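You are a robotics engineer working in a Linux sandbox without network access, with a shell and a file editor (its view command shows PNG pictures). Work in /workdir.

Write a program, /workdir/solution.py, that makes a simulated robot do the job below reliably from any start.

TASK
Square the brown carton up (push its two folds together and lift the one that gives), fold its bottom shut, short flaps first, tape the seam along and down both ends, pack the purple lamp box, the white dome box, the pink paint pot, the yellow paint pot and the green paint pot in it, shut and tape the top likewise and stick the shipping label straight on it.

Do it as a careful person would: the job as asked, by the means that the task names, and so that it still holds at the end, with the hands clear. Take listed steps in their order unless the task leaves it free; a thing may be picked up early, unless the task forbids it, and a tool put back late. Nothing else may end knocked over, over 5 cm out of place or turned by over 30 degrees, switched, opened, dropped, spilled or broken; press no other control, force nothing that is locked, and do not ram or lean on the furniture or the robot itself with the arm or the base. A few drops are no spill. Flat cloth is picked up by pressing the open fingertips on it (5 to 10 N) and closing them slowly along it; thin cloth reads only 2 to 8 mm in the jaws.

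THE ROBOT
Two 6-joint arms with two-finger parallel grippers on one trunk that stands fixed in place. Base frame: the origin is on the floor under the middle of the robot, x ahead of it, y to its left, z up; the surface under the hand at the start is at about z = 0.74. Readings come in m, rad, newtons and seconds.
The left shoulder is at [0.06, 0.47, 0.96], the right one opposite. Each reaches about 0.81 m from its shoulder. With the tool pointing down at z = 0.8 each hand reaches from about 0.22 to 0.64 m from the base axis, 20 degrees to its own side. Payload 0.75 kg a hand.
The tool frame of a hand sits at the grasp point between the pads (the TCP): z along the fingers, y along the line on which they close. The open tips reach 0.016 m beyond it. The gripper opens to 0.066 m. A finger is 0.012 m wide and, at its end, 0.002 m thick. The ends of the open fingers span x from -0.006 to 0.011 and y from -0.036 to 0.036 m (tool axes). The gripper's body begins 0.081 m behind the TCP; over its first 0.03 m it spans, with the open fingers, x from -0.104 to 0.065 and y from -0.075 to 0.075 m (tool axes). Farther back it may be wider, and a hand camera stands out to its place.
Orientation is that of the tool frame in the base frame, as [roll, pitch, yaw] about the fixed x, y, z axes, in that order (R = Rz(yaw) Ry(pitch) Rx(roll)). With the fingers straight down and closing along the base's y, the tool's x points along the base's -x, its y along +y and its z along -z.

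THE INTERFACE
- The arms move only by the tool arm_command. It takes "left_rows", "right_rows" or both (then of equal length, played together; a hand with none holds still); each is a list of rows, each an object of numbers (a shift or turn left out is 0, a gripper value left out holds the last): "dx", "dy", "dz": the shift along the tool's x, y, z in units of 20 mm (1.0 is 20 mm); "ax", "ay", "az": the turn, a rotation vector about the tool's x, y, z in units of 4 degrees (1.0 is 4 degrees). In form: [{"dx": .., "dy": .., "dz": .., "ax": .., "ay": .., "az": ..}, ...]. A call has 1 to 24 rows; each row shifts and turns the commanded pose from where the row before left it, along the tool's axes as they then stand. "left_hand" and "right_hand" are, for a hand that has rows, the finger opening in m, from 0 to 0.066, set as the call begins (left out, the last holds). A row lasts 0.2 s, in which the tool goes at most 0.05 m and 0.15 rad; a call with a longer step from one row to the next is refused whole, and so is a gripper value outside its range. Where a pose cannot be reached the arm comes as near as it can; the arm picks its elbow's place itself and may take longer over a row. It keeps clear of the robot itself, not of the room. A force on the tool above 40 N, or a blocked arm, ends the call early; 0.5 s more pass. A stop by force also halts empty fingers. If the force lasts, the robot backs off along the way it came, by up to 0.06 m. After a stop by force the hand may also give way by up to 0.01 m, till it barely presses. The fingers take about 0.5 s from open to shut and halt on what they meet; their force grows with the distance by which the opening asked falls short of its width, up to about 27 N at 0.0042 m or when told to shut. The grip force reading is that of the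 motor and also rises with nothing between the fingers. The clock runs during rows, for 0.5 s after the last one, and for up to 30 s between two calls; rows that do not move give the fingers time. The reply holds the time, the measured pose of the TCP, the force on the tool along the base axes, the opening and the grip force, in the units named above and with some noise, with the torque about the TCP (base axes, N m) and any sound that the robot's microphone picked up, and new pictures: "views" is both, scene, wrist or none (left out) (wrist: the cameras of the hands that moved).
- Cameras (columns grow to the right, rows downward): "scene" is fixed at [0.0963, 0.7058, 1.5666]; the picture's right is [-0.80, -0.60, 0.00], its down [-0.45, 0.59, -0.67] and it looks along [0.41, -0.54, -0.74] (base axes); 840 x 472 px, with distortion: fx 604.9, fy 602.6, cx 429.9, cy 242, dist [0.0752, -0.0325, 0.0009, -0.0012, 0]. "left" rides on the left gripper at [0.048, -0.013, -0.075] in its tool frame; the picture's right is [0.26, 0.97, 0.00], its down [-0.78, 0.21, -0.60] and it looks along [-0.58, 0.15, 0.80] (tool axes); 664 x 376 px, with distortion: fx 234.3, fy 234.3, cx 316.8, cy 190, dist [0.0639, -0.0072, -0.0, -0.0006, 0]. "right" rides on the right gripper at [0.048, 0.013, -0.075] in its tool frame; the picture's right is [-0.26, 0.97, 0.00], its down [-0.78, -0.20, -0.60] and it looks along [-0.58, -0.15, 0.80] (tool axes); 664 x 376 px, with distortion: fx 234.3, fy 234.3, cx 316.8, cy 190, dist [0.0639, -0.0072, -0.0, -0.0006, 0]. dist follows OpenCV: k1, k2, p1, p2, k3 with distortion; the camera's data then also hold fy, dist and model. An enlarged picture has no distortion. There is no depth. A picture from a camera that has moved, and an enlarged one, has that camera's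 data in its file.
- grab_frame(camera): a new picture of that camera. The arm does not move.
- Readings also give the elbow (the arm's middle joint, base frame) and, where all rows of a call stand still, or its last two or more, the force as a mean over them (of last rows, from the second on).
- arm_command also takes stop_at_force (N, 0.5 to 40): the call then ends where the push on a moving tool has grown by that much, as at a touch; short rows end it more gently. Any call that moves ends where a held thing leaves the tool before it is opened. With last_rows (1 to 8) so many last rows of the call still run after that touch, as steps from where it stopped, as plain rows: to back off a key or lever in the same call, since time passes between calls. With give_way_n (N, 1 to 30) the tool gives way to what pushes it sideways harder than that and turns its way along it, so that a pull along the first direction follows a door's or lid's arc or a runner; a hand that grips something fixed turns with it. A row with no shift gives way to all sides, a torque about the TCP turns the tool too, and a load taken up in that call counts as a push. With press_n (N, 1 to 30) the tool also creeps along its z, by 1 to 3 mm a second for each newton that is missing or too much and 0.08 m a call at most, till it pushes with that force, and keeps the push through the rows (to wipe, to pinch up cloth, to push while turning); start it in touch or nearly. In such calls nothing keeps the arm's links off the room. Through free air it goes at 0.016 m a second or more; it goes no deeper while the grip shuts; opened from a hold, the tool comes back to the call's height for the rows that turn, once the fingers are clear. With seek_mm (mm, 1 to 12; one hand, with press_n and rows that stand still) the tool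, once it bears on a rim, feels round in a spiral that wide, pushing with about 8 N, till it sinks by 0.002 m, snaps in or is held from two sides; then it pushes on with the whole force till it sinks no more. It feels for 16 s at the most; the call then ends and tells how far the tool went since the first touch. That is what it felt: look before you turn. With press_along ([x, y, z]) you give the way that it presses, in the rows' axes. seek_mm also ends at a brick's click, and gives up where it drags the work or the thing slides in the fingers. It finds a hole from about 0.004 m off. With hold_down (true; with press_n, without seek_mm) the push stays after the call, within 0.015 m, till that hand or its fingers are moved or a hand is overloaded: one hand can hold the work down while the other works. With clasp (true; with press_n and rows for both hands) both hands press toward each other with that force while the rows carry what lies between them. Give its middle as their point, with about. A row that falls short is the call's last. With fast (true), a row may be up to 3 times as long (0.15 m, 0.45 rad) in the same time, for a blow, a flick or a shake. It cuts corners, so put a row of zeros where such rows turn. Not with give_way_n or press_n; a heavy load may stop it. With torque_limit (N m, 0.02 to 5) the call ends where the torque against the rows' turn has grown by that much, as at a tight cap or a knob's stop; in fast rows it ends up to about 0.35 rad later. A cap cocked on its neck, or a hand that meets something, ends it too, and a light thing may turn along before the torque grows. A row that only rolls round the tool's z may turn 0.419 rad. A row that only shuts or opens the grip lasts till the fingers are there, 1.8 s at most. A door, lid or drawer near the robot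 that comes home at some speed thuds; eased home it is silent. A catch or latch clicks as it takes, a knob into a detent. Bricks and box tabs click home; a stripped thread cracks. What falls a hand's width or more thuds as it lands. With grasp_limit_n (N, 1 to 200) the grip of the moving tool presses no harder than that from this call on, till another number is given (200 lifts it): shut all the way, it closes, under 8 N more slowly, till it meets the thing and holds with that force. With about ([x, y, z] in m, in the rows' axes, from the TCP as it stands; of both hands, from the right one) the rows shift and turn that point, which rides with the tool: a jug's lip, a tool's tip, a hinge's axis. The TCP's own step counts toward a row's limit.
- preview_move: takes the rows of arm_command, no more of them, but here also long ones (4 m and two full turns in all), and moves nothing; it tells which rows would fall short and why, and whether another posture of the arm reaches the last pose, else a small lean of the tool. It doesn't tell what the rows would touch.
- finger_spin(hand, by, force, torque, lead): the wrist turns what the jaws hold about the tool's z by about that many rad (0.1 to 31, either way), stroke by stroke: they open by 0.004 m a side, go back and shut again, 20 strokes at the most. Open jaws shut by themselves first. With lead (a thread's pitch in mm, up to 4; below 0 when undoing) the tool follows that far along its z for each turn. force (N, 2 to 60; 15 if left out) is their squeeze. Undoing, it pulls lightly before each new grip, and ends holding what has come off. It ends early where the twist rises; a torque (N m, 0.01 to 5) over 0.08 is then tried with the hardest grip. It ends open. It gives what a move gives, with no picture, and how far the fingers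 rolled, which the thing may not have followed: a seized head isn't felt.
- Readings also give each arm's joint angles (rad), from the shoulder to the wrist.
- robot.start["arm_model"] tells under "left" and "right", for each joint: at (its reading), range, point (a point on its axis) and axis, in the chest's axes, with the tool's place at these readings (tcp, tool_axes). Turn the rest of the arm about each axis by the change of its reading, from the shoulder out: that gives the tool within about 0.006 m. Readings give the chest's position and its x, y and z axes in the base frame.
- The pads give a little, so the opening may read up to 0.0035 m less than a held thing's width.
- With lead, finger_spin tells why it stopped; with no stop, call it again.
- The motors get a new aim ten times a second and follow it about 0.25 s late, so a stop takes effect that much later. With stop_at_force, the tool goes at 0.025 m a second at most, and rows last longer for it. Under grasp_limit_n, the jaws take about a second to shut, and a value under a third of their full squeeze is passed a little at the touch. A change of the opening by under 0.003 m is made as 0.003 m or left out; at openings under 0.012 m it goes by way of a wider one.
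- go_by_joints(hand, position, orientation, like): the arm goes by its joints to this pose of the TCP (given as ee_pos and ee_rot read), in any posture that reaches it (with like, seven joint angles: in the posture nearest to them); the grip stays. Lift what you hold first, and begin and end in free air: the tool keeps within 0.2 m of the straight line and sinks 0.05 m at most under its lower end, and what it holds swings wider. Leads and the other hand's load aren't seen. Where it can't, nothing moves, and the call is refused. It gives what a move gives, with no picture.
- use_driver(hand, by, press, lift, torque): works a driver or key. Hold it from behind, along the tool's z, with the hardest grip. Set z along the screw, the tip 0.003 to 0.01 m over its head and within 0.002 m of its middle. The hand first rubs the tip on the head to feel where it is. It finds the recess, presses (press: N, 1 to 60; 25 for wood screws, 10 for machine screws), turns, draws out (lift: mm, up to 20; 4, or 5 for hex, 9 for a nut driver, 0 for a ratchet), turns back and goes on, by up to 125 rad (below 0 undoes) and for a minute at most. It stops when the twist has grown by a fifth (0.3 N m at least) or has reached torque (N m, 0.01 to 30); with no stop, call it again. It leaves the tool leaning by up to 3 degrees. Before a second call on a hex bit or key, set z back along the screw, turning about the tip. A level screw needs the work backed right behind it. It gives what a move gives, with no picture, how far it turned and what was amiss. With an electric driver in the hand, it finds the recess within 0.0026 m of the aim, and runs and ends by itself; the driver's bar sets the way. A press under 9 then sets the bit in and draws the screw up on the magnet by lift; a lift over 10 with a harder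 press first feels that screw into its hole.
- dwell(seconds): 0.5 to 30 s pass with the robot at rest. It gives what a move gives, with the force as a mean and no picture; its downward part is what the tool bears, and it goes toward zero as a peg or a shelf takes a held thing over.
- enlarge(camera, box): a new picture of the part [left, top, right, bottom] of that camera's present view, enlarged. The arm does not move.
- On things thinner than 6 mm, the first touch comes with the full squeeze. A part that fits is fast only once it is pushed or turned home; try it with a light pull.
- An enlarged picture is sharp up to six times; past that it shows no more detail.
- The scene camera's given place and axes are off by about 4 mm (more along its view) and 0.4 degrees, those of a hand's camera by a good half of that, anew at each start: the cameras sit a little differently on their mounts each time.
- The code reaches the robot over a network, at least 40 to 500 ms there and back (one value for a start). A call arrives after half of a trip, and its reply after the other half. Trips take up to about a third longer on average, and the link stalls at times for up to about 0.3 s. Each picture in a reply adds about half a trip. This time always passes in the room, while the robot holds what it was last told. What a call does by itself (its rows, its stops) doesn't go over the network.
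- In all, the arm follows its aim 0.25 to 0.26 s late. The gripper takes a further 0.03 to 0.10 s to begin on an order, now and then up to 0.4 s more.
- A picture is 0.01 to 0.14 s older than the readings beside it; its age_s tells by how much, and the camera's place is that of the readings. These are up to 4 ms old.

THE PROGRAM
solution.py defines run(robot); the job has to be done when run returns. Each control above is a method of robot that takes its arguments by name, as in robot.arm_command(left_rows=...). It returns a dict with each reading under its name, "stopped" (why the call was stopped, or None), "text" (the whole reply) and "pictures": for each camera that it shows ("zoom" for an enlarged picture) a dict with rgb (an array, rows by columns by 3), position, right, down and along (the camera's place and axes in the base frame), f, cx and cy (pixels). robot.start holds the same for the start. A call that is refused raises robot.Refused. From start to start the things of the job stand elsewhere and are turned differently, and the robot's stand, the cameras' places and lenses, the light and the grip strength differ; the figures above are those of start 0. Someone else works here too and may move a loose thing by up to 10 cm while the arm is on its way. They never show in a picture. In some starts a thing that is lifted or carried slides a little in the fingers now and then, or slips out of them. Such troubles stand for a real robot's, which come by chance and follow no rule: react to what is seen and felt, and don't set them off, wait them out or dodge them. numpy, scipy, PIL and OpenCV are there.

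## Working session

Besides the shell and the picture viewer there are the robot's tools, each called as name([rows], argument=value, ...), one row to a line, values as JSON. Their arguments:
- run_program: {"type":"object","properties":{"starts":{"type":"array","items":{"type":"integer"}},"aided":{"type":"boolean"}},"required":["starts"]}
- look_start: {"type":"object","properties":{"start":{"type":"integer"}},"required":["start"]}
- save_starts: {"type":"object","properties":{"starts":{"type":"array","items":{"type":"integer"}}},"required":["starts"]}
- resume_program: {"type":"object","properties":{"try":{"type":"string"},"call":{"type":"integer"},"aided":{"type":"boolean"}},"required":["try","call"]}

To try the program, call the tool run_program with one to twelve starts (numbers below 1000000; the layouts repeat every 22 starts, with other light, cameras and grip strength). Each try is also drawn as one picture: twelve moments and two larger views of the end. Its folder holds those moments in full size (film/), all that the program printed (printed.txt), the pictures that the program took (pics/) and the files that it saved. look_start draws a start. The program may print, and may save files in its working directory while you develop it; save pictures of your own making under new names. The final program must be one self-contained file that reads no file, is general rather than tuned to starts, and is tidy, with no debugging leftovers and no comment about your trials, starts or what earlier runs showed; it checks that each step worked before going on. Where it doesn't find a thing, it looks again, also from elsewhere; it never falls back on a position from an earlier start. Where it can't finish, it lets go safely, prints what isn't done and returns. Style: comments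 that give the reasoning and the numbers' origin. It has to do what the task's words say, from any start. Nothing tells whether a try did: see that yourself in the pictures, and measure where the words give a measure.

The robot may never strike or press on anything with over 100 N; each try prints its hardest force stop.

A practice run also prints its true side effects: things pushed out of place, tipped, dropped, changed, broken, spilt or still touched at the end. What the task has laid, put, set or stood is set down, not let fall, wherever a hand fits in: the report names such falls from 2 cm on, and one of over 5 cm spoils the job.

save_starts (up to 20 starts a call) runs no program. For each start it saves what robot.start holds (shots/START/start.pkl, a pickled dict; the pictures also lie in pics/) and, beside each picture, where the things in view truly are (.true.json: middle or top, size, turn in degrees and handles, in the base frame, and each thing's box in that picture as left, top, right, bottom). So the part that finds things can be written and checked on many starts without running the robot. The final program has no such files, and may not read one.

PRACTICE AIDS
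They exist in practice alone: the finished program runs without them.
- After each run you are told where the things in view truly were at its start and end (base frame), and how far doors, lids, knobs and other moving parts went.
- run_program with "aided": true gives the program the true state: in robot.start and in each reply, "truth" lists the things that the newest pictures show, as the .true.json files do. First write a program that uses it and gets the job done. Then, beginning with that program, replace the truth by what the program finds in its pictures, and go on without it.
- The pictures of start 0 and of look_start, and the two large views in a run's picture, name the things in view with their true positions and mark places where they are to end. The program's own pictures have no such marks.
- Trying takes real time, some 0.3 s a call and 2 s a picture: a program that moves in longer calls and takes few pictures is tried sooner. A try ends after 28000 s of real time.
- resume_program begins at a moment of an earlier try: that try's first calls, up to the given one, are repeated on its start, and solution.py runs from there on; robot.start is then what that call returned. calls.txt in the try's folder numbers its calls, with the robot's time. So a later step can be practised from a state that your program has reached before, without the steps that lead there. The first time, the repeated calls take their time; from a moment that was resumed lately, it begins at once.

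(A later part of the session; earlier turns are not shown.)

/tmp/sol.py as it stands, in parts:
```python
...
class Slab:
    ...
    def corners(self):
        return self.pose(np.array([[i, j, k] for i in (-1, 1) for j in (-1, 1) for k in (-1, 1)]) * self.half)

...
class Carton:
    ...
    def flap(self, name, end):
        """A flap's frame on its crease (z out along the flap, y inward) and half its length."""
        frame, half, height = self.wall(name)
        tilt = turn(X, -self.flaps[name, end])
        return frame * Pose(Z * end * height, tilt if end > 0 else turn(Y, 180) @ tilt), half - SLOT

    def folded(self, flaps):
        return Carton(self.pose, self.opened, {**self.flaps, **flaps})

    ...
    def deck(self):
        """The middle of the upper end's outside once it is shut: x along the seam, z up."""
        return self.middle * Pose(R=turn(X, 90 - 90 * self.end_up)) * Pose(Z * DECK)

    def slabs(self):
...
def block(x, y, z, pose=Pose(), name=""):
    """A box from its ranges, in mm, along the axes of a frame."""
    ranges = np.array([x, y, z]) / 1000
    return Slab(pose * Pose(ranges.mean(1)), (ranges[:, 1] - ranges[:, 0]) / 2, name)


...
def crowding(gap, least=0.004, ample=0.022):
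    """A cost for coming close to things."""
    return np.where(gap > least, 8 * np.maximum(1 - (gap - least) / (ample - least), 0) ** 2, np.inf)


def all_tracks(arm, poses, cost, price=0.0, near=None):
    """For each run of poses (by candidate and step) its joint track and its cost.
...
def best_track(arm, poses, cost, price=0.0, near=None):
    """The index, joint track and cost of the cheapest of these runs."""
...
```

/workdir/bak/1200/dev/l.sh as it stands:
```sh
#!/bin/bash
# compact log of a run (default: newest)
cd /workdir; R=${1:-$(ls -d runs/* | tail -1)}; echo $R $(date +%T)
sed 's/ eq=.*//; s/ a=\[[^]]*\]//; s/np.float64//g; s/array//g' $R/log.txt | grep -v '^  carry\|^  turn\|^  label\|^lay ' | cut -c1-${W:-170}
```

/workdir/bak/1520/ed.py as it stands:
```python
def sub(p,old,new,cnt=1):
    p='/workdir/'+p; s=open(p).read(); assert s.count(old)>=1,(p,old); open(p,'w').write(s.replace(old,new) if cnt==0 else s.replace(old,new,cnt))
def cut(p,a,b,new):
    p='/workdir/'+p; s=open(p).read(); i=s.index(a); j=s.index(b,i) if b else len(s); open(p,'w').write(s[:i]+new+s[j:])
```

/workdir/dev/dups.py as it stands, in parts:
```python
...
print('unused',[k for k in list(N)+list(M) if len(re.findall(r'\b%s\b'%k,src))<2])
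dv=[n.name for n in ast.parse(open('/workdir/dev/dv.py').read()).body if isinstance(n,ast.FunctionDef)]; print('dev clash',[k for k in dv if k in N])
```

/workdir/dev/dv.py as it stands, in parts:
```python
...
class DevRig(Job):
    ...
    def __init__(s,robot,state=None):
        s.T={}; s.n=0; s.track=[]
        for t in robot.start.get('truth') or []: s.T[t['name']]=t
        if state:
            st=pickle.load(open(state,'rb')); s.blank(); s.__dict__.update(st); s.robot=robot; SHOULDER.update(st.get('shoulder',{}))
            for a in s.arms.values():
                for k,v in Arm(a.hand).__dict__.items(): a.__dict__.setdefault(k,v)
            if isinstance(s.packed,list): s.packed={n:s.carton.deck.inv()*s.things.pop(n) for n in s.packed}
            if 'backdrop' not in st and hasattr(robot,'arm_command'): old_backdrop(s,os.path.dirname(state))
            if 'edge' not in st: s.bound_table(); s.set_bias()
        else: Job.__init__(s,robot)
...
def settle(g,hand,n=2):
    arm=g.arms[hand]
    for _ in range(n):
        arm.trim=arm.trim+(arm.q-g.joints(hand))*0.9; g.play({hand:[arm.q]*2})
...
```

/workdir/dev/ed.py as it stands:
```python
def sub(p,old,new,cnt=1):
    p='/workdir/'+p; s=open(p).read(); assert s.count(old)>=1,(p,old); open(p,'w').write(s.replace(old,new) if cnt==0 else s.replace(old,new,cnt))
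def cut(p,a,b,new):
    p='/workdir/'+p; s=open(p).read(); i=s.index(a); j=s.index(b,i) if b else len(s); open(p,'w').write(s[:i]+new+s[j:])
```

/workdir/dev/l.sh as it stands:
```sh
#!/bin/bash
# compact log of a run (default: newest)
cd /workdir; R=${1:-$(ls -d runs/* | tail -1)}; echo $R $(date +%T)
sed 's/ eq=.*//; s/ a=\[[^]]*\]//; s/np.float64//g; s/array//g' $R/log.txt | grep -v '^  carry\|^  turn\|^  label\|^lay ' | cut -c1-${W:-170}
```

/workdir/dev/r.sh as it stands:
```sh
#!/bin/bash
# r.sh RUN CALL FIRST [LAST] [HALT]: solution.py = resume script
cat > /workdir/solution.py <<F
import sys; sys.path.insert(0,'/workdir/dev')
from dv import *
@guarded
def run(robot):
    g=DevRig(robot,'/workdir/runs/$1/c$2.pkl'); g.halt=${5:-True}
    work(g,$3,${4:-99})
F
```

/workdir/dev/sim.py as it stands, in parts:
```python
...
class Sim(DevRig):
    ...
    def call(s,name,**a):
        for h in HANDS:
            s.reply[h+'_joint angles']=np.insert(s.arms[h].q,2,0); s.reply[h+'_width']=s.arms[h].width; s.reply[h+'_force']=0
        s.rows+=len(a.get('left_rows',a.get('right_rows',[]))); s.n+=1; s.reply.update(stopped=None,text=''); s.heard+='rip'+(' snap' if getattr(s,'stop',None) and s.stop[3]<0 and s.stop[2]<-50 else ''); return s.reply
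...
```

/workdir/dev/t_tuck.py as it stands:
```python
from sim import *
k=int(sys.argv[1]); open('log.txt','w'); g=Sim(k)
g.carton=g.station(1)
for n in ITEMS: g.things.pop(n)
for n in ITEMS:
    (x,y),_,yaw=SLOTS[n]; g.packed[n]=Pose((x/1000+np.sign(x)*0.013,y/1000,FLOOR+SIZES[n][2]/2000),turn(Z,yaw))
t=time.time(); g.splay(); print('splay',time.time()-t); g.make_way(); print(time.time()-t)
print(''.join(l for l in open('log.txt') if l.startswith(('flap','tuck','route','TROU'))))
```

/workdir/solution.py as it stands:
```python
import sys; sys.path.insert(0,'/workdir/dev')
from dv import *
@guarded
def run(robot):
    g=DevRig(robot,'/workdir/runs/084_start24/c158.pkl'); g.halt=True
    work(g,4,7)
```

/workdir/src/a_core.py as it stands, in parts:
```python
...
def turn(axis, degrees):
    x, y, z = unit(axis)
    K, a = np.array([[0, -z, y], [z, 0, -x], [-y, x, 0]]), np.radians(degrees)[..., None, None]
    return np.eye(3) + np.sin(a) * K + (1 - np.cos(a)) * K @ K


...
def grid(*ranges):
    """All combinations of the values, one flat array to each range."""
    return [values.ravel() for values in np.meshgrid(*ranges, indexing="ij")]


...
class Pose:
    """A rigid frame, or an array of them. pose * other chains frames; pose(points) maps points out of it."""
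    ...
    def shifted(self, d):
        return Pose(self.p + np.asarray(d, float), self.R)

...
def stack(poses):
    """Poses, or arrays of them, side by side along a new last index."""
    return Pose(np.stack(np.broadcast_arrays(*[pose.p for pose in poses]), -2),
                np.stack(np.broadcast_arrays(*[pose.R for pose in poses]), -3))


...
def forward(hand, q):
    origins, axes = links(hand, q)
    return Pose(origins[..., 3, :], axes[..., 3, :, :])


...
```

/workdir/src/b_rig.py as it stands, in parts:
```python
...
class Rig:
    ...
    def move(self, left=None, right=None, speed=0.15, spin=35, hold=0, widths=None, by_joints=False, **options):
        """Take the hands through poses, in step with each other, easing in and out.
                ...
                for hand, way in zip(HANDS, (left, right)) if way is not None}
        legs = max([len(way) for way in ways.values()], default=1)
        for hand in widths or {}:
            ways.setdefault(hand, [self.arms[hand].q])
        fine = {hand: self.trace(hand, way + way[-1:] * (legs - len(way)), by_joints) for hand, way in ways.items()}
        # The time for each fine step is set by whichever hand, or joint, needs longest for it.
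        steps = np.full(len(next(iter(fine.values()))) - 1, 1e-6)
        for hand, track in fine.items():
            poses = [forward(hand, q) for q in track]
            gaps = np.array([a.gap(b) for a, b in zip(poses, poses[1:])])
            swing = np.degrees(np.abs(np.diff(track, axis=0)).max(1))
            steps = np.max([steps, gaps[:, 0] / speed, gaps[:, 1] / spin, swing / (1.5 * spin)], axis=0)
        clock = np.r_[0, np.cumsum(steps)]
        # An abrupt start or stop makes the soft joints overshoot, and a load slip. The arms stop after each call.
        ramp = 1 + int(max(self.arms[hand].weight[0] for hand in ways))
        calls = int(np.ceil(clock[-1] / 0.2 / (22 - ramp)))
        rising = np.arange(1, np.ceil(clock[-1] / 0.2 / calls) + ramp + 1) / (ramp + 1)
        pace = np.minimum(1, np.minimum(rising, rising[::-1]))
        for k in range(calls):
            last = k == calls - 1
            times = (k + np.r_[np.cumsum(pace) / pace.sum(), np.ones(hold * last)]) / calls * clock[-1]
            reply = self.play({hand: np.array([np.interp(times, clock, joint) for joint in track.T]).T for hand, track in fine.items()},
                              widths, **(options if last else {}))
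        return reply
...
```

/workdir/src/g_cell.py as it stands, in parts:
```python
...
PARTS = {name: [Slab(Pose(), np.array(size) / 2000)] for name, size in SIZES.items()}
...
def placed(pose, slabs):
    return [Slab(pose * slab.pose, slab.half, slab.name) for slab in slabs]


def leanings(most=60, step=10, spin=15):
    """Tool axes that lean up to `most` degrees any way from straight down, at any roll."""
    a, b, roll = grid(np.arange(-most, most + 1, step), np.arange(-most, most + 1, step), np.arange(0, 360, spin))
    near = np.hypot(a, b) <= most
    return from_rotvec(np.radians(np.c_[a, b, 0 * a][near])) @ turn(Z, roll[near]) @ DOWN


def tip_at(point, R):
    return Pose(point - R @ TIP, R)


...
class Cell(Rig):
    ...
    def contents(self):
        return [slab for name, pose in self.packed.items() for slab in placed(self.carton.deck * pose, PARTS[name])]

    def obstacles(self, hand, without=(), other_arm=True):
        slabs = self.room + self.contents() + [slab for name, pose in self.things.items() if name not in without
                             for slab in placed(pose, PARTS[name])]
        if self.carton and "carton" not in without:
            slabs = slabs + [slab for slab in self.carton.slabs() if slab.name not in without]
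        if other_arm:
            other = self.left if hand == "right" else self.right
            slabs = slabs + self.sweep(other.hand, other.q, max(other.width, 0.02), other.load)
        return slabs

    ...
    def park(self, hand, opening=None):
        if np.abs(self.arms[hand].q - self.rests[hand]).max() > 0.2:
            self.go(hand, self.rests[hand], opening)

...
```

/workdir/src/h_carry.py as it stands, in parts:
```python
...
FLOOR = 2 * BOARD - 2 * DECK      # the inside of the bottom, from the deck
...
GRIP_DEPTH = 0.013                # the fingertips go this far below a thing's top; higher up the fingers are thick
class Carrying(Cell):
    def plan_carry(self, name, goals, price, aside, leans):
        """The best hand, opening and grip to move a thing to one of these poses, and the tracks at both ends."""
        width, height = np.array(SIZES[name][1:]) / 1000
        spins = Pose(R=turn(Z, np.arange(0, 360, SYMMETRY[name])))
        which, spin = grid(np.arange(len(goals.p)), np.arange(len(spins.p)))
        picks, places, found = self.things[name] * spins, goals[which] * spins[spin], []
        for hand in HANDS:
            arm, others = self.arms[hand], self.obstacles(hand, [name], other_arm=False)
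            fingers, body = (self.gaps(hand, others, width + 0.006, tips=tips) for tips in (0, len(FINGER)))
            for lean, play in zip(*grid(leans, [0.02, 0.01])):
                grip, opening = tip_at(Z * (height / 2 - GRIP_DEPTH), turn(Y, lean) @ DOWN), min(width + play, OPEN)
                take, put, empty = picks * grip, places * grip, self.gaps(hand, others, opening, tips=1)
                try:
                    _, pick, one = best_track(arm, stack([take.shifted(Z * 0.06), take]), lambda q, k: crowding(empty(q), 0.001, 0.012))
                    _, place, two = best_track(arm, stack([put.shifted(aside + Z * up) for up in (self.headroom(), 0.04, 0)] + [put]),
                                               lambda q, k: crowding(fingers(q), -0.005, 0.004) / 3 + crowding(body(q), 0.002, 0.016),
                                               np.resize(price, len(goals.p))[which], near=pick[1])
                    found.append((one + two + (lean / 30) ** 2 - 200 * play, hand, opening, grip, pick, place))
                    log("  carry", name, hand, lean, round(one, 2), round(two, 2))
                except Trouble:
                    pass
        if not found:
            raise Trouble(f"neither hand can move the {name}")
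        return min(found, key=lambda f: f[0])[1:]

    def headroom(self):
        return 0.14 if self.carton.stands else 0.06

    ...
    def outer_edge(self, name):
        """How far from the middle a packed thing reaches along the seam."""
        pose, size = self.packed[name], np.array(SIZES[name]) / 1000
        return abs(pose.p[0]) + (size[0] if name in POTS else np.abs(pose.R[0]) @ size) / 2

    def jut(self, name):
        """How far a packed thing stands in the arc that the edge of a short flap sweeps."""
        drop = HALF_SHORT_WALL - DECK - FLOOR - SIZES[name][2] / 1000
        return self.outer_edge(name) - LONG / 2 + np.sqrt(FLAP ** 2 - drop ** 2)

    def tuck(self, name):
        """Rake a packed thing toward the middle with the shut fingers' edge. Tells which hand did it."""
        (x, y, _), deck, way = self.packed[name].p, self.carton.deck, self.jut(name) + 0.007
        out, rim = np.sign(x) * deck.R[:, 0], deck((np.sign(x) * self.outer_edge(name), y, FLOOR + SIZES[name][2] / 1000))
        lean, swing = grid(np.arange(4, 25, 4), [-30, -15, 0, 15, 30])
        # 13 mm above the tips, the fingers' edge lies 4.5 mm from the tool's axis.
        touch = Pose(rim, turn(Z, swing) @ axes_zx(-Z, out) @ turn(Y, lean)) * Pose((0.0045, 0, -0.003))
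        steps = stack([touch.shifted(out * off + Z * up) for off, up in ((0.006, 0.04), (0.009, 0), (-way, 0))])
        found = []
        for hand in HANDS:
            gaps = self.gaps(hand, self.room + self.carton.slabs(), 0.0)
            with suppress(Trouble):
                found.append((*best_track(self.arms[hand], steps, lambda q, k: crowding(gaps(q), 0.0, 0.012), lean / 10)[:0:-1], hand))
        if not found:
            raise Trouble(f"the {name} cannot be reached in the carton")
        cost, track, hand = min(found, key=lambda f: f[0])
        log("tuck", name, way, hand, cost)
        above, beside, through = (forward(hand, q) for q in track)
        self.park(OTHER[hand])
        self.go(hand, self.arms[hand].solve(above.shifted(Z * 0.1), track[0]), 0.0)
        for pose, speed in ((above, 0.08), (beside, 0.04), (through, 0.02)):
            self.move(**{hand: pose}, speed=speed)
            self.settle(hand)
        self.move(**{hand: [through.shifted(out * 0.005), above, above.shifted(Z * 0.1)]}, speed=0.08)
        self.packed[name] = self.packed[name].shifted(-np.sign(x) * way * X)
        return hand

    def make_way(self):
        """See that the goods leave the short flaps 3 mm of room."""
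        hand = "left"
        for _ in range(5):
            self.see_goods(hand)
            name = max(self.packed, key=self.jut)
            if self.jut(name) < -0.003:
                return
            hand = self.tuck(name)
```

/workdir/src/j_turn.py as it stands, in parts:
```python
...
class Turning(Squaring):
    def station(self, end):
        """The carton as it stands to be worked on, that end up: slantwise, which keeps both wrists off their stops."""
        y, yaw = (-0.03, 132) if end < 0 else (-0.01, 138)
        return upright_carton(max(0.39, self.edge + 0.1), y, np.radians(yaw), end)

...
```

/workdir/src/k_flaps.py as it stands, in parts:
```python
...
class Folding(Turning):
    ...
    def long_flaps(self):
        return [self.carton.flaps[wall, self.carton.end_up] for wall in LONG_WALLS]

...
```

```bash
cd /workdir; cat > /tmp/e.py <<'EOF'
import sys; sys.path.insert(0,'/workdir/dev')
from ed import *
f='src/h_carry.py'
cut(f,'''        lean, swing = grid(np.arange(4, 25''','''        steps = stack([touch''','''        R, tips = deck.R @ leanings(35, 5), np.concatenate([block(x, (-thick, thick), z).corners() for x, thick, z in FINGER[:2]])
        touch = tip_at(rim - Z * GRIP_DEPTH - np.outer((out @ R @ (tips - TIP).T).min(1), out), R)
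''')
sub(f,"lean / 10)[:0:-1]","10 * (1 + R[:, 2, 2]))[:0:-1]")
sub(f,"with the shut fingers' edge.","with the shut fingers.")
EOF
python /tmp/e.py; cd dev; timeout 250 python t_tuck.py 3; timeout 250 python t_tuck.py 10
```

```text
splay 0.711186408996582
splay 0.5291063785552979Traceback (most recent call last):
  File "/workdir/dev/t_tuck.py", line 7, in <module>
    t=time.time(); g.splay(); print('splay',time.time()-t); g.make_way(); print(time.time()-t)
                                                            ~~~~~~~~~~^^
  File "/workdir/src/h_carry.py", line 184, in make_way
    hand = self.tuck(name)
  File "/workdir/src/h_carry.py", line 168, in tuck
    self.go(hand, self.arms[hand].solve(above.shifted(Z * 0.1), track[0]), 0.0)
                  ~~~~~~~~~~~~~~~~~~~~~^^^^^^^^^^^^^^^^^^^^^^^^^^^^^^^^^^
  File "/workdir/src/b_rig.py", line 50, in solve
    raise Trouble(f"the {self.hand} hand cannot reach {np.round(pose.p, 3)}")
dv.Trouble: the right hand cannot reach [0.344 0.014 0.93 ]
Traceback (most recent call last):
  File "/workdir/dev/t_tuck.py", line 7, in <module>
    t=time.time(); g.splay(); print('splay',time.time()-t); g.make_way(); print(time.time()-t)
                                                            ~~~~~~~~~~^^
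  File "/workdir/src/h_carry.py", line 184, in make_way
    hand = self.tuck(name)
  File "/workdir/src/h_carry.py", line 168, in tuck
    self.go(hand, self.arms[hand].solve(above.shifted(Z * 0.1), track[0]), 0.0)
                  ~~~~~~~~~~~~~~~~~~~~~^^^^^^^^^^^^^^^^^^^^^^^^^^^^^^^^^^
  File "/workdir/src/b_rig.py", line 50, in solve
    raise Trouble(f"the {self.hand} hand cannot reach {np.round(pose.p, 3)}")
dv.Trouble: the right hand cannot reach [0.356 0.007 0.929]
```

```bash
cd /workdir; cat > /tmp/e.py <<'EOF'
import sys; sys.path.insert(0,'/workdir/dev')
from ed import *
f='src/h_carry.py'
sub(f,"for off, up in ((0.006, 0.04), (0.009, 0), (-way, 0))])","for off, up in ((0, self.headroom()), (0.009, 0.03), (0.009, 0), (-way, 0))])")
cut(f,'''        above, beside, through = ''','''        self.packed[name] = self.packed[name].sh''','''        poses = [forward(hand, q) for q in track]
        self.park(OTHER[hand])
        self.go(hand, track[0], 0.0)
        for pose, speed in zip(poses[1:], (0.1, 0.04, 0.02)):
            self.move(**{hand: pose}, speed=speed)
            self.settle(hand)
        self.move(**{hand: [poses[3].shifted(out * 0.005), poses[1], poses[0]]}, speed=0.08)
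''')
EOF
python /tmp/e.py; cd dev; timeout 250 python t_tuck.py 3; timeout 250 python t_tuck.py 10
```

```text
splay 0.6822106838226318
splay 0.6822950839996338Traceback (most recent call last):
  File "/workdir/dev/t_tuck.py", line 7, in <module>
    t=time.time(); g.splay(); print('splay',time.time()-t); g.make_way(); print(time.time()-t)
                                                            ~~~~~~~~~~^^
  File "/workdir/src/h_carry.py", line 184, in make_way
    hand = self.tuck(name)
  File "/workdir/src/h_carry.py", line 163, in tuck
    raise Trouble(f"the {name} cannot be reached in the carton")
dv.Trouble: the green cannot be reached in the carton
Traceback (most recent call last):
  File "/workdir/dev/t_tuck.py", line 7, in <module>
    t=time.time(); g.splay(); print('splay',time.time()-t); g.make_way(); print(time.time()-t)
                                                            ~~~~~~~~~~^^
  File "/workdir/src/h_carry.py", line 184, in make_way
    hand = self.tuck(name)
  File "/workdir/src/h_carry.py", line 163, in tuck
    raise Trouble(f"the {name} cannot be reached in the carton")
dv.Trouble: the yellow cannot be reached in the carton
```

```bash
cd /workdir/dev; cat > t_tuck2.py <<'EOF'
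from sim import *
k=int(sys.argv[1]); open('log.txt','w'); g=Sim(k)
g.carton=g.station(1).folded({('front',1):-44,('back',1):-44})
for n in ITEMS:
    (x,y),_,yaw=SLOTS[n]; g.packed[n]=Pose((x/1000+np.sign(x)*0.009,y/1000,FLOOR+SIZES[n][2]/2000),turn(Z,yaw))
self=g
for name in ITEMS:
  for most,head in ((35,0.14),(50,0.14),(50,0.1)):
    (x, y, _), deck, way = self.packed[name].p, self.carton.deck, self.jut(name) + 0.007
    out, rim = np.sign(x) * deck.R[:, 0], deck((np.sign(x) * self.outer_edge(name), y, FLOOR + SIZES[name][2] / 1000))
    R, tips = deck.R @ leanings(most, 5), np.concatenate([block(x, (-thick, thick), z).corners() for x, thick, z in FINGER[:2]])
    touch = tip_at(rim - Z * GRIP_DEPTH - np.outer((out @ R @ (tips - TIP).T).min(1), out), R)
    steps = stack([touch.shifted(out * off + Z * up) for off, up in ((0, head), (0.009, 0.03), (0.009, 0), (-way, 0))])
    o=f'{name} {most} {head}'
    for hand in HANDS:
        gaps = self.gaps(hand, self.room + self.carton.slabs(), 0.0)
        try:
            i,tr,c=best_track(self.arms[hand], steps, lambda q, k: crowding(gaps(q), 0.0, 0.012), 10 * (1 + R[:, 2, 2]))
            o+=f' | {hand} {c:.1f} z={np.round(deck.R.T@R[i][:,2],2)} x={np.round(deck.R.T@R[i][:,0],1)} gap={gaps(tr).min()*1000:.0f}'
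        except Trouble: o+=f' | {hand} -'
    print(o,flush=True)
EOF
timeout 500 python t_tuck2.py 3
```

```text
lamp 35 0.14 | left 3.8 z=[-0.5  -0.17 -0.85] x=[ 0.4  0.8 -0.4] gap=8 | right 1.8 z=[-0.34 -0.25 -0.91] x=[-0.9  0.   0.3] gap=11
lamp 50 0.14 | left 3.8 z=[-0.5  -0.17 -0.85] x=[ 0.4  0.8 -0.4] gap=8 | right 1.8 z=[-0.34 -0.25 -0.91] x=[-0.9  0.   0.3] gap=11
lamp 50 0.1 | left 3.8 z=[-0.5  -0.17 -0.85] x=[ 0.4  0.8 -0.4] gap=8 | right 1.8 z=[-0.34 -0.25 -0.91] x=[-0.9  0.   0.3] gap=11
dome 35 0.14 | left - | right 2.1 z=[ 0.33 -0.41 -0.85] x=[0.9 0.1 0.3] gap=12
dome 50 0.14 | left - | right 2.1 z=[ 0.33 -0.41 -0.85] x=[0.9 0.1 0.3] gap=12
dome 50 0.1 | left - | right 2.1 z=[ 0.33 -0.41 -0.85] x=[0.9 0.1 0.3] gap=12
pink 35 0.14 | left 7.5 z=[ 0.09  0.09 -0.99] x=[ 1.  -0.   0.1] gap=1 | right 1.4 z=[ 0.26 -0.17 -0.95] x=[0.7 0.7 0.1] gap=10
pink 50 0.14 | left 7.5 z=[ 0.09  0.09 -0.99] x=[ 1.  -0.   0.1] gap=1 | right 1.4 z=[ 0.26 -0.17 -0.95] x=[0.7 0.7 0.1] gap=10
pink 50 0.1 | left 2.6 z=[ 0.17 -0.   -0.98] x=[ 1.  -0.   0.2] gap=8 | right 1.3 z=[ 0.26 -0.17 -0.95] x=[0.7 0.7 0.1] gap=10
yellow 35 0.14 | left 9.5 z=[ 0.17  0.34 -0.92] x=[ 1.  -0.   0.2] gap=0 | right 8.5 z=[ 0.34  0.17 -0.92] x=[ 0.9 -0.3  0.3] gap=1
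yellow 50 0.14 | left 9.5 z=[ 0.17  0.34 -0.92] x=[ 1.  -0.   0.2] gap=0 | right 7.4 z=[ 0.57  0.16 -0.8 ] x=[-0.7  0.5 -0.4] gap=4
yellow 50 0.1 | left 9.5 z=[ 0.17  0.34 -0.92] x=[ 1.  -0.   0.2] gap=0 | right 5.5 z=[ 0.42  0.17 -0.89] x=[-0.5  0.9 -0.1] gap=5
green 35 0.14 | left 9.6 z=[-0.41  0.33 -0.85] x=[-0.9 -0.3  0.3] gap=1 | right -
green 50 0.14 | left 3.8 z=[-0.41  0.41 -0.82] x=[-0.1 -0.9 -0.4] gap=10 | right -
green 50 0.1 | left 3.8 z=[-0.41  0.41 -0.82] x=[-0.1 -0.9 -0.4] gap=10 | right 7.7 z=[-0.17  0.26 -0.95] x=[-1.  -0.   0.2] gap=2
```

```bash
cd /workdir; sed -i 's/deck.R @ leanings(35, 5)/deck.R @ leanings(50, 5)/; s/((0, self.headroom()), (0.009, 0.03)/((0, 0.1), (0.009, 0.03)/' src/h_carry.py; cd dev; timeout 250 python t_tuck.py 3;  cd ..; cp dev/full.py solution.py; cat solution.py
```

```text
splay 0.6720912456512451
9.692277908325195
flap left front 5.45 [[-0.3, 0.2, -1.0], [-0.3, 0.1, -1.0], [-0.3, 0.0, -1.0], [-0.2, -0.0, -1.0], [-0.2, -0.0, -1.0], [-0.1, 0.1, -1.0], [-0.1, 0.2, -1.0]]
flap right back 6.77 [[-0.3, -0.2, -1.0], [-0.3, -0.1, -1.0], [-0.3, 0.0, -1.0], [-0.2, 0.0, -1.0], [-0.2, 0.0, -1.0], [-0.1, 0.0, -1.0], [-0.1, 0.0, -1.0]]
tuck dome 0.015238381896056967 right 2.6926139281567205
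tuck yellow 0.014238381896056966 right 7.76577389206178
tuck green 0.012238381896056964 left 6.143155629151356
tuck lamp 0.00920797289396149 right 2.110212114223928
tuck pink 0.007238381896056961 right 1.6100116756139962

import sys; sys.path.insert(0,'/workdir/dev')
from dv import *
@guarded
def run(robot):
    g=DevRig(robot)
    g.survey(); g.set_bias(); log('bias',g.bias,g.edge); work(g)
```

```bash
cd /workdir; dev/r.sh 084_start29 241 7 16
```

```text
(no output)
```

resume_program(try="084_start29", call=241, aided=true)

```text
start 29: the program ran to its end; ended at 1045 s after 123 calls; force stops 0; side effects: none; picture: runs/090_start29/film.png
truly, at the start (base frame, m): brown carton middle [0.461, 0.158, 0.742], turned -98.0 degrees; purple lamp box middle [0.368, -0.209, 0.756], turned -107.0 degrees; brown carton inside top [0.417, 0.163, 0.828], turned -98.0 degrees; white dome box middle [0.335, -0.335, 0.76], turned 59.0 degrees; pink paint pot middle [0.381, 0.58, 0.76], turned -53.0 degrees; yellow paint pot middle [0.391, 0.397, 0.76], turned -41.0 degrees; green paint pot middle [0.443, 0.497, 0.76], turned -16.0 degrees; shipping label middle [0.56, 0.453, 0.815], turned -62.0 degrees; brown carton back bottom flap middle [0.346, 0.001, 0.752], turned to 0.0 degrees (shut 90.0, open 0.0); brown carton right bottom flap middle [0.345, -0.034, 0.745], turned to -0.0 degrees (shut 90.0, open 0.0); brown carton back wall middle [0.439, -0.011, 0.752], turned to 178.0 degrees (shut 90.0, open 0.0); brown carton front bottom flap middle [0.368, 0.17, 0.742], turned to 0.0 degrees (shut 90.0, open 0.0); brown carton right wall middle [0.434, -0.046, 0.745], turned to 2.0 degrees (shut 90.0, open 0.0); brown carton left bottom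 flap middle [0.377, 0.204, 0.749], turned to 0.0 degrees (shut 90.0, open 0.0); brown carton left wall middle [0.466, 0.192, 0.749], turned to 2.0 degrees (shut 90.0, open 0.0); brown carton back top flap middle [0.532, -0.023, 0.752], turned to 0.0 degrees (shut 90.0, open 0.0)
truly, at the end (base frame, m): brown carton middle [0.446, 0.069, 0.792], turned -39.0 degrees; purple lamp box middle [0.434, 0.001, 0.763], turned -129.0 degrees; brown carton inside top [0.391, 0.002, 0.748], turned -39.0 degrees; white dome box middle [0.416, 0.056, 0.766], turned 141.0 degrees; pink paint pot middle [0.387, 0.015, 0.765], turned -44.0 degrees; yellow paint pot middle [0.346, -0.02, 0.766], turned 161.0 degrees; green paint pot middle [0.443, 0.497, 0.76], turned -16.0 degrees; shipping label middle [0.56, 0.453, 0.815], turned -62.0 degrees; label feeder middle [0.583, 0.465, 0.777], turned -62.0 degrees; brown carton left top flap middle [0.301, 0.075, 0.882], turned to 2.8 degrees (shut 90.0, open 0.0); brown carton front top flap middle [0.464, 0.091, 0.875], turned to -42.4 degrees (shut 90.0, open 0.0)
truly, parts that move: brown carton back bottom flap turns from 90 (shut) to 0 (open) degrees: 0 at the start, -2.4 to 90.3 on the way, 90 at the end; brown carton right bottom flap turns from 90 (shut) to 0 (open) degrees: -0 at the start, -0 to 153 on the way, 89.8 at the end; brown carton back wall turns from 90 (shut) to 0 (open) degrees: 178 at the start, 45 to 178 on the way, 92.2 at the end; brown carton front bottom flap turns from 90 (shut) to 0 (open) degrees: 0 at the start, 0 to 90.4 on the way, 90.1 at the end; brown carton right wall turns from 90 (shut) to 0 (open) degrees: 2 at the start, 2 to 135 on the way, 87.8 at the end; brown carton left bottom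 flap turns from 90 (shut) to 0 (open) degrees: 0 at the start, 0 to 152.6 on the way, 89.8 at the end; brown carton left wall turns from 90 (shut) to 0 (open) degrees: 2 at the start, 2 to 94 on the way, 87.8 at the end; brown carton back top flap turns from 90 (shut) to 0 (open) degrees: 0 at the start, -69.5 to 1.2 on the way, -40 at the end
Trouble: neither hand can move the green.
EXC RuntimeError: neither hand can move the green
```

```bash
cd /workdir; dev/l.sh | grep -v '^   [lr] p=\|HELD.*\(gripped\|lifted\|over\)\|^SAVED\|^flap' | cut -c1-150 | head -90
```

```text
runs/090_start29 16:09:29
=== 7 splay n 241 clock 762.3
   SAW n=242 d=0.029 moved=0 mid=[ 0.403 -0.002  0.793] open=88.0 f1=3 b1=0 | err=[1.  1.9 0.8] [-0.1 -0.1  0.5] true open=88 1 0
   ROUND lamp 244 moved [6. 3. 0.] true [ 7. -0.  0.]
   SAW n=249 d=0.049 moved=0 mid=[ 0.403 -0.002  0.793] open=88.0 f1=4 b1=0 | err=[1.  1.7 0.5] [ 0.  -0.   0.8] true open=88 1 -0
lags [8.7 8.3] [0. 0.]
[pushed] n=250 t=790.5
   CARTON  n=250: c=[0.446, 0.067, 0.792] yaw=-39.0 tilt=90 Bb=90 Fb=90 Bt=-69 Ft=-72 Lt=3 Rt=-0 Bw=92 Rw=88
   SAW n=257 d=0.028 moved=7 mid=[ 0.396 -0.004  0.793] open=88.0 f1=-43 b1=-39 | err=[-0.6 -0.2  1. ] [-0.2  0.   0. ] true open=88 -42 -44
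   ROUND lamp 259 moved [6. 3. 0.] true [ 7. -0.  0.]
=== 8 pack lamp n 259 clock 824.4
   SAW n=260 d=0.028 moved=0 mid=[ 0.396 -0.004  0.793] open=88.0 f1=-44 b1=-39 | err=[-0.9 -0.5  1. ] [-0.2  0.  -0. ] true open=88 -42 -39
   ROUND lamp 262 moved [7. 3. 0.] true [ 7. -0.  0.]
   SAW lamp 264 [6.9 1.6 0. ] err (([0.3, 1.7, 0. ]), (-0.4))
   SAW lamp 270 [ 1.6 -2.2  0. ] err (([-1.2,  1.5,  0. ]), (-0.7))
   HELD lamp placed n=277/277 w=0.0351 in tool=[ 7. -3. 18.] tilt=0 yaw=-129.0 deck=[-34. -27. -82.]
   PACKED lamp n=281 seen=True at=[-27. -27.] jut=-15 true=[-30. -27. -82.] (281) tilt=10
=== 9 pack dome n 281 clock 872.5
   SAW n=284 d=0.032 moved=0 mid=[ 0.395 -0.004  0.793] open=88.0 f1=-44 b1=-39 | err=[-1.  -0.7  1. ] [-0.2  0.   0. ] true open=88 -42 -39
   SAW dome 288 [ 0.5 -2.   0. ] err (([-0.5,  0.9,  0. ]), (0.1))
   SAW dome 293 [-0.5 -1.   0. ] err (([-1. , -0.1,  0. ]), (0.6))
   HELD dome placed n=303/303 w=0.0503 in tool=[ 7. -4. 20.] tilt=1 yaw=141.0 deck=[ 20. -55. -68.]
   PACKED lamp n=307 seen=True at=[-27. -28.] jut=-14 true=[-30. -27. -82.] (307) tilt=10
   PACKED dome n=307 seen=True at=[ 19. -53.] jut=-7 true=[ 19. -55. -79.] (307) tilt=5
=== 10 pack pink n 307 clock 929.5
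   SAW n=309 d=0.036 moved=0 mid=[ 0.396 -0.004  0.793] open=88.0 f1=-44 b1=-39 | err=[-1.  -0.3  1. ] [-0.2 -0.  -0.2] true open=88 -42 -39
   SAW pink 313 [1.5 0.  0. ] err (([ 3.5, -0.5,  0. ]), (0.3))
   SAW pink 319 [-1.  -2.5  0. ] err (([ 2.5, -1. ,  0. ]), (3.9))
   HELD pink placed n=329/329 w=0.0464 in tool=[ 4.  0. 23.] tilt=1 yaw=-40.0 deck=[ 16.  -6. -74.]
   PACKED lamp n=333 seen=True at=[-28. -28.] jut=-14 true=[-30. -27. -82.] (333) tilt=10
   PACKED dome n=333 seen=True at=[ 17. -58.] jut=-9 true=[ 19. -57. -79.] (333) tilt=5
   PACKED pink n=333 seen=True at=[15. -7.] jut=-15 true=[ 17.  -5. -79.] (333) tilt=5
=== 11 pack yellow n 333 clock 982.8
   SAW n=335 d=0.036 moved=0 mid=[ 0.396 -0.004  0.793] open=88.0 f1=-44 b1=-39 | err=[-1.  -0.5  1. ] [-0.2 -0.  -0.1] true open=88 -42 -39
   SAW yellow 339 [ 1.5 -0.1  0. ] err (([2.8, 0.4, 0. ]), (1.9))
   SAW yellow 345 [-0.1  0.6  0. ] err (([2.7, 0. , 0. ]), (3.1))
   HELD yellow placed n=355/355 w=0.0468 in tool=[ 7.  1. 23.] tilt=1 yaw=160.0 deck=[ 21.  45. -72.]
   PACKED lamp n=359 seen=True at=[-27. -27.] jut=-14 true=[-30. -27. -82.] (359) tilt=10
   PACKED dome n=359 seen=True at=[ 18. -58.] jut=-9 true=[ 18. -58. -79.] (359) tilt=5
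   PACKED pink n=359 seen=True at=[14. -9.] jut=-16 true=[ 15.  -8. -80.] (359) tilt=5
   PACKED yellow n=359 seen=True at=[22. 43.] jut=-7 true=[ 25.  45. -79.] (359) tilt=7
=== 12 pack green n 359 clock 1033.9
   SAW n=362 d=0.037 moved=0 mid=[ 0.396 -0.004  0.793] open=88.0 f1=-43 b1=-39 | err=[-0.9 -0.2  1. ] [-0.2 -0.  -0.2] true open=88 -42 -39
TROUBLE 364 neither hand can move the green pack:122 carry:90 plan_carry:39
[trouble] n=364 t=1042.6
   CARTON  n=364: c=[0.446, 0.069, 0.792] yaw=-39.0 tilt=90 Ft=-42 Lt=3
Traceback (most recent call last):
  File "/workdir/src/p_job.py", line 52, in attempt
    return step(*arguments)
  File "/workdir/src/h_carry.py", line 122, in pack
    hand = self.carry(name, goal[None], aside=deck.R @ vec(*np.subtract(way_down, (x, y)), 0) / 1000)
  File "/workdir/src/h_carry.py", line 90, in carry
    hand, opening, grip, pick, place = self.plan_carry(name, goals, price, aside, leans)
                                       ~~~~~~~~~~~~~~~^^^^^^^^^^^^^^^^^^^^^^^^^^^^^^^^^^
  File "/workdir/src/h_carry.py", line 39, in plan_carry
    raise Trouble(f"neither hand can move the {name}")
dv.Trouble: neither hand can move the green

During handling of the above exception, another exception occurred:

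Traceback (most recent call last):
  File "/workdir/dev/dv.py", line 173, in run
    try: f(robot)
         ~^^^^^^^
  File "solution.py", line 6, in run
    work(g,7,16)
    ~~~~^^^^^^^^
  File "/workdir/dev/dv.py", line 194, in work
    g.k=k; t0=time.process_time(); log(f'=== {k} {st[1].__name__}',*st[2:],'n',g.n,'clock',g.reply['clock']); g.attempt(*st[1:])
                                                                                                              ~~~~~~~~~^^^^^^^^^
  File "/workdir/src/p_job.py", line 55, in attempt
    self.trouble(trouble)
    ~~~~~~~~~~~~^^^^^^^^^
  File "/workdir/dev/dv.py", line 190, in _trouble
    if getattr(g,'halt',False): raise RuntimeError(str(e))
                                ^^^^^^^^^^^^^^^^^^^^^^^^^^
RuntimeError: neither hand can move the green
```

```bash
cd /workdir/dev; ls ../runs/090_start29/c*.pkl; cat > t_pk.py <<'EOF'
from sim import *
import glob
open('log.txt','w'); g=Sim(3); st=pickle.load(open(sys.argv[1],'rb')); rep=g.reply; g.__dict__.update(st); g.reply=rep; SHOULDER.update(st['shoulder']); g.T={}; g.call('x')
name=sys.argv[2]; self=g
(x, y), way_down, yaw = SLOTS[name]; deck=g.carton.deck
print(deck.p, g.long_flaps(), {n:np.round(p.p*1000) for n,p in g.packed.items()}, g.things[name].p)
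goals = (deck * Pose((x / 1000, y / 1000, FLOOR + SIZES[name][2] / 2000), turn(Z, yaw)))[None]; aside=deck.R @ vec(*np.subtract(way_down, (x, y)), 0) / 1000
width, height = np.array(SIZES[name][1:]) / 1000
spins = Pose(R=turn(Z, np.arange(0, 360, SYMMETRY[name])))
which, spin = grid(np.arange(len(goals.p)), np.arange(len(spins.p)))
picks, places = self.things[name] * spins, goals[which] * spins[spin]
for hand in HANDS:
    arm, others = self.arms[hand], self.obstacles(hand, [name], other_arm=False)
    fingers, body = (self.gaps(hand, others, width + 0.006, tips=tips) for tips in (0, len(FINGER)))
    for lean in range(-40,41,10):
        grip, opening = tip_at(Z * (height / 2 - GRIP_DEPTH), turn(Y, lean) @ DOWN), min(width + 0.01, OPEN)
        take, put, empty = picks * grip, places * grip, self.gaps(hand, others, opening, tips=1)
        a=all_tracks(arm, stack([take.shifted(Z * 0.06), take]), lambda q, k: crowding(empty(q), 0.001, 0.012))[1]
        S=stack([put.shifted(aside + Z * up) for up in (self.headroom(), 0.04, 0)] + [put])
        q,b=all_tracks(arm,S,lambda q,k:0*q[:,0]); ok=np.isfinite(b)
        o=f'{hand} {lean} pick {a.min():.1f} reach {ok.sum()}'
        if ok.any():
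            F=np.array([fingers(t).min() for t in q[ok]])*1000; B=np.array([body(t).min() for t in q[ok]])*1000
            k=np.argmax(np.minimum(F+5,B-2)); o+=f' best F={F[k]:.0f} B={B[k]:.0f} spin={np.nonzero(ok)[0][k]*10}  maxB={B.max():.0f}'
        print(o)
EOF
python t_pk.py /workdir/runs/090_start29/c364.pkl green
```

```text
../runs/090_start29/c244.pkl
../runs/090_start29/c262.pkl
../runs/090_start29/c286.pkl
../runs/090_start29/c311.pkl
../runs/090_start29/c337.pkl
../runs/090_start29/c364.pkl
[ 0.3957 -0.0038  0.846 ] [np.float64(-42.698953290822246), np.float64(-39.18870220647509)] {'lamp': array([-27., -27., -82.]), 'dome': array([ 18., -58., -78.]), 'pink': array([ 14.,  -9., -78.]), 'yellow': array([ 22.,  43., -78.])} [0.4465 0.4938 0.76  ]
left -40 pick 0.0 reach 13 best F=-6 B=-2 spin=130  maxB=14
left -30 pick 0.0 reach 13 best F=-7 B=18 spin=120  maxB=25
left -20 pick 0.0 reach 9 best F=-10 B=7 spin=120  maxB=7
left -10 pick 0.0 reach 0
left 0 pick 0.0 reach 0
left 10 pick 0.0 reach 0
left 20 pick 0.0 reach 9 best F=-5 B=-4 spin=300  maxB=2
left 30 pick 0.0 reach 12 best F=-11 B=-11 spin=310  maxB=-11
left 40 pick 0.0 reach 12 best F=-23 B=-23 spin=320  maxB=-23
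right -40 pick inf reach 22 best F=-30 B=-30 spin=160  maxB=-30
right -30 pick inf reach 25 best F=-19 B=-11 spin=150  maxB=-11
right -20 pick inf reach 31 best F=-10 B=7 spin=120  maxB=7
right -10 pick inf reach 33 best F=-12 B=-12 spin=110  maxB=-11
right 0 pick inf reach 34 best F=-16 B=-16 spin=270  maxB=-16
right 10 pick inf reach 34 best F=-8 B=-2 spin=280  maxB=1
right 20 pick inf reach 28 best F=-11 B=2 spin=310  maxB=2
right 30 pick inf reach 24 best F=-26 B=-26 spin=330  maxB=-26
right 40 pick inf reach 19 best F=-36 B=-36 spin=0  maxB=-36
```

```bash
cd /workdir; cat > /tmp/e.py <<'EOF'
import sys; sys.path.insert(0,'/workdir/dev')
from ed import *
f='src/g_cell.py'
sub(f,'''        slabs = self.room + self.contents() + [slab for name, pose in self.things.items() if name not in without
                             for slab in placed(pose, PARTS[name])]
''','''        slabs = self.room + [slab for name, pose in self.things.items() if name not in without for slab in placed(pose, PARTS[name])]
        if "contents" not in without:
            slabs = slabs + self.contents()
''')
f='src/h_carry.py'
sub(f,'''self.obstacles(hand, [name], other_arm=False)
            fingers, body = (self.gaps(hand, others, width + 0.006, tips=tips) for tips in (0, len(FINGER)))
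''','''self.obstacles(hand, [name, "contents"], other_arm=False)
            fingers, body = (self.gaps(hand, others, width + 0.006, tips=tips) for tips in (0, len(FINGER)))
            # What is packed already just slides aside, so the fingers may brush it.
            goods = self.gaps(hand, self.room + self.contents(), width + 0.006)
''')
sub(f,'''lambda q, k: crowding(fingers(q), -0.005, 0.004) / 3 + crowding(body(q), 0.002, 0.016),
                                               np.resize''','''lambda q, k: crowding(fingers(q), -0.005, 0.004) / 3 + crowding(body(q), 0.002, 0.016)
                                               + crowding(goods(q), -0.02, 0.004), np.resize''')
sub(f,'''        """How far a packed thing stands in the arc that the edge of a short flap sweeps."""
        drop = HALF_SHORT_WALL - DECK - FLOOR - SIZES[name][2] / 1000
''','''        """How far a packed thing stands in the arc that a short flap's edge sweeps. It may stand on a bottom flap."""
        drop = HALF_SHORT_WALL - DECK - FLOOR - BOARD - SIZES[name][2] / 1000
''')
sub(f,"leave the short flaps 3 mm of room","leave the short flaps 2 mm of room")
sub(f,"self.jut(name) < -0.003","self.jut(name) < -0.002")
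sub(f,"self.jut(name) + 0.007","self.jut(name) + 0.005")
EOF
python /tmp/e.py; dev/r.sh 090_start29 364 12 16
```

```text
(no output)
```

resume_program(try="090_start29", call=364, aided=true)

```text
start 29: the program ran to its end; ended at 1295 s after 101 calls; force stops 0; side effects: none; picture: runs/091_start29/film.png
truly, at the start (base frame, m): brown carton middle [0.461, 0.158, 0.742], turned -98.0 degrees; purple lamp box middle [0.368, -0.209, 0.756], turned -107.0 degrees; brown carton inside top [0.417, 0.163, 0.828], turned -98.0 degrees; white dome box middle [0.335, -0.335, 0.76], turned 59.0 degrees; pink paint pot middle [0.381, 0.58, 0.76], turned -53.0 degrees; yellow paint pot middle [0.391, 0.397, 0.76], turned -41.0 degrees; green paint pot middle [0.443, 0.497, 0.76], turned -16.0 degrees; shipping label middle [0.56, 0.453, 0.815], turned -62.0 degrees; brown carton back bottom flap middle [0.346, 0.001, 0.752], turned to 0.0 degrees (shut 90.0, open 0.0); brown carton right bottom flap middle [0.345, -0.034, 0.745], turned to -0.0 degrees (shut 90.0, open 0.0); brown carton back wall middle [0.439, -0.011, 0.752], turned to 178.0 degrees (shut 90.0, open 0.0); brown carton front bottom flap middle [0.368, 0.17, 0.742], turned to 0.0 degrees (shut 90.0, open 0.0); brown carton right wall middle [0.434, -0.046, 0.745], turned to 2.0 degrees (shut 90.0, open 0.0); brown carton left bottom flap middle [0.377, 0.204, 0.749], turned to 0.0 degrees (shut 90.0, open 0.0); brown carton left wall middle [0.466, 0.192, 0.749], turned to 2.0 degrees (shut 90.0, open 0.0); brown carton back top flap middle [0.532, -0.023, 0.752], turned to 0.0 degrees (shut 90.0, open 0.0)
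truly, at the end (base frame, m): brown carton middle [0.445, 0.069, 0.792], turned -38.0 degrees; purple lamp box middle [0.433, 0.001, 0.762], turned -128.0 degrees; brown carton inside top [0.391, 0.001, 0.748], turned -38.0 degrees; white dome box middle [0.415, 0.056, 0.766], turned 142.0 degrees; pink paint pot middle [0.386, 0.014, 0.765], turned -44.0 degrees; yellow paint pot middle [0.343, -0.017, 0.767], turned 155.0 degrees; green paint pot middle [0.367, -0.059, 0.763], turned -161.0 degrees; shipping label middle [0.56, 0.453, 0.815], turned -62.0 degrees; brown carton left top flap middle [0.331, 0.05, 0.849], turned to 76.5 degrees (shut 90.0, open 0.0); brown carton right top flap middle [0.454, -0.051, 0.838], turned to 91.4 degrees (shut 90.0, open 0.0); brown carton left wall middle [0.298, 0.075, 0.792], turned to 87.8 degrees (shut 90.0, open 0.0); brown carton right wall middle [0.488, -0.077, 0.792], turned to 87.8 degrees (shut 90.0, open 0.0); brown carton back top flap middle [0.324, -0.092, 0.876], turned to -39.9 degrees (shut 90.0, open 0.0); brown carton front top flap middle [0.463, 0.092, 0.875], turned to -42.2 degrees (shut 90.0, open 0.0); brown carton left bottom flap middle [0.332, 0.049, 0.745], turned to 89.7 degrees (shut 90.0, open 0.0); brown carton back wall middle [0.342, -0.071, 0.792], turned to 92.2 degrees (shut 90.0, open 0.0)
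truly, parts that move: brown carton back bottom flap turns from 90 (shut) to 0 (open) degrees: 0 at the start, 0 to 90 on the way, 90 at the end; brown carton right bottom flap turns from 90 (shut) to 0 (open) degrees: -0 at the start, -0 to 90 on the way, 89.7 at the end; brown carton back wall turns from 90 (shut) to 0 (open) degrees: 178 at the start, 92.2 to 178 on the way, 92.2 at the end; brown carton front bottom flap turns from 90 (shut) to 0 (open) degrees: 0 at the start, 0 to 90.2 on the way, 90 at the end; brown carton right wall turns from 90 (shut) to 0 (open) degrees: 2 at the start, 2 to 87.8 on the way, 87.8 at the end; brown carton left bottom flap turns from 90 (shut) to 0 (open) degrees: 0 at the start, 0 to 90 on the way, 89.7 at the end; brown carton left wall turns from 90 (shut) to 0 (open) degrees: 2 at the start, 2 to 87.8 on the way, 87.8 at the end; brown carton back top flap turns from 90 (shut) to 0 (open) degrees: 0 at the start, -69.5 to 0 on the way, -39.9 at the end
Trouble: a flap does not give.
EXC RuntimeError: a flap does not give
```

```bash
cd /workdir; dev/l.sh | grep -v '^   [lr] p=\|HELD.*\(gripped\|lifted\|over\)\|^SAVED\|^flap\|SAW' | cut -c1-150 | head -50
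```

```text
runs/091_start29 16:17:08
=== 12 pack green n 364 clock 1042.6
   HELD green placed n=383/383 w=0.046 in tool=[ 9. -2. 23.] tilt=1 yaw=-163.0 deck=[-22.  57. -72.]
   PACKED lamp n=389 seen=True at=[-28. -27.] jut=-10 true=[-30. -27. -82.] (389) tilt=10
   PACKED dome n=389 seen=True at=[ 17. -58.] jut=-6 true=[ 18. -58. -79.] (389) tilt=5
   PACKED pink n=389 seen=True at=[13. -9.] jut=-14 true=[ 15.  -8. -80.] (389) tilt=5
   PACKED yellow n=389 seen=True at=[39. 48.] jut=13 true=[ 39.  49. -78.] (389) tilt=0
   PACKED green n=389 seen=True at=[-18.  56.] jut=-9 true=[-20.  57. -79.] (389) tilt=5
=== 13 make_way n 389 clock 1094.8
   PACKED lamp n=395 seen=True at=[-28. -27.] jut=-10 true=[-30. -27. -82.] (395) tilt=10
   PACKED dome n=395 seen=True at=[ 17. -58.] jut=-6 true=[ 18. -58. -79.] (395) tilt=5
   PACKED pink n=395 seen=True at=[14. -9.] jut=-13 true=[ 15.  -8. -80.] (395) tilt=5
   PACKED yellow n=395 seen=True at=[39. 48.] jut=13 true=[ 39.  49. -78.] (395) tilt=0
   PACKED green n=395 seen=True at=[-18.  57.] jut=-9 true=[-20.  57. -79.] (395) tilt=5
tuck yellow 0.01764903517187662 right 6.201641508760242
   PACKED lamp n=413 seen=True at=[-27. -27.] jut=-10 true=[-30. -27. -83.] (413) tilt=9
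   PACKED dome n=413 seen=True at=[ 18. -58.] jut=-5 true=[ 18. -58. -79.] (413) tilt=5
   PACKED pink n=413 seen=True at=[14. -8.] jut=-13 true=[ 15.  -8. -80.] (413) tilt=5
   PACKED yellow n=413 seen=True at=[16. 50.] jut=-11 true=[ 17.  51. -80.] (413) tilt=5
   PACKED green n=413 seen=True at=[-30.  60.] jut=3 true=[-31.  61. -78.] (413) tilt=0
tuck green 0.00789358280514214 left 2.7079422622755143
   PACKED lamp n=435 seen=True at=[-28. -27.] jut=-10 true=[-30. -27. -83.] (435) tilt=9
   PACKED dome n=435 seen=True at=[ 17. -58.] jut=-6 true=[ 18. -58. -79.] (435) tilt=4
   PACKED pink n=435 seen=True at=[13. -9.] jut=-14 true=[ 15.  -8. -80.] (435) tilt=5
   PACKED yellow n=435 seen=True at=[33. 45.] jut=7 true=[ 33.  46. -78.] (435) tilt=0
   PACKED green n=435 seen=True at=[-12.  58.] jut=-15 true=[-12.  60. -82.] (435) tilt=0
tuck yellow 0.011525660944614501 left 3.5826178102891024
   PACKED lamp n=450 seen=True at=[-32. -26.] jut=-5 true=[-30. -27. -83.] (450) tilt=9
   PACKED dome n=450 seen=True at=[ 12. -57.] jut=-11 true=[ 19. -57. -79.] (450) tilt=4
   PACKED pink n=450 seen=True at=[ 7. -7.] jut=-20 true=[ 15.  -7. -80.] (450) tilt=5
   PACKED yellow n=450 seen=True at=[22. 44.] jut=-5 true=[ 30.  44. -78.] (450) tilt=4
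   PACKED green n=450 seen=True at=[-21.  61.] jut=-6 true=[-15.  62. -82.] (450) tilt=0
=== 14 fold_short_flaps n 450 clock 1232.0
lags [16.5 10.5] [0. 0.]
lags [15.3 -4. ] [9.9 6.3]
lags [14.9 -1.3] [14.   3.9]
[pushed] n=463 t=1274.1
   CARTON  n=463: c=[0.447, 0.066, 0.792] yaw=-39.0 tilt=90 Bb=90 Lb=90 Rb=90 Lt=126 Rt=154 Bw=92 Lw=88 Rw=88
TROUBLE 465 a flap does not give fold_short_flaps:80 push_flaps:65
[trouble] n=465 t=1294.4
   CARTON  n=465: c=[0.445, 0.069, 0.792] yaw=-38.0 tilt=90 Lb=90 Bt=-40 Ft=-42 Lt=76 Rt=91 Bw=92 Lw=88 Rw=88
Traceback (most recent call last):
  File "/workdir/src/p_job.py", line 52, in attempt
    return step(*arguments)
  File "/workdir/src/k_flaps.py", line 80, in fold_short_flaps
    self.push_flaps(SHORT_WALLS, (-5, 20, 45, 70, 90, 110, 125, 140, 150), 0.05, 90, 14)
    ~~~~~~~~~~~~~~~^^^^^^^^^^^^^^^^^^^^^^^^^^^^^^^^^^^^^^^^^^^^^^^^^^^^^^^^^^^^^^^^^^^^^
  File "/workdir/src/k_flaps.py", line 65, in push_flaps
    raise Trouble("a flap does not give")
dv.Trouble: a flap does not give
```

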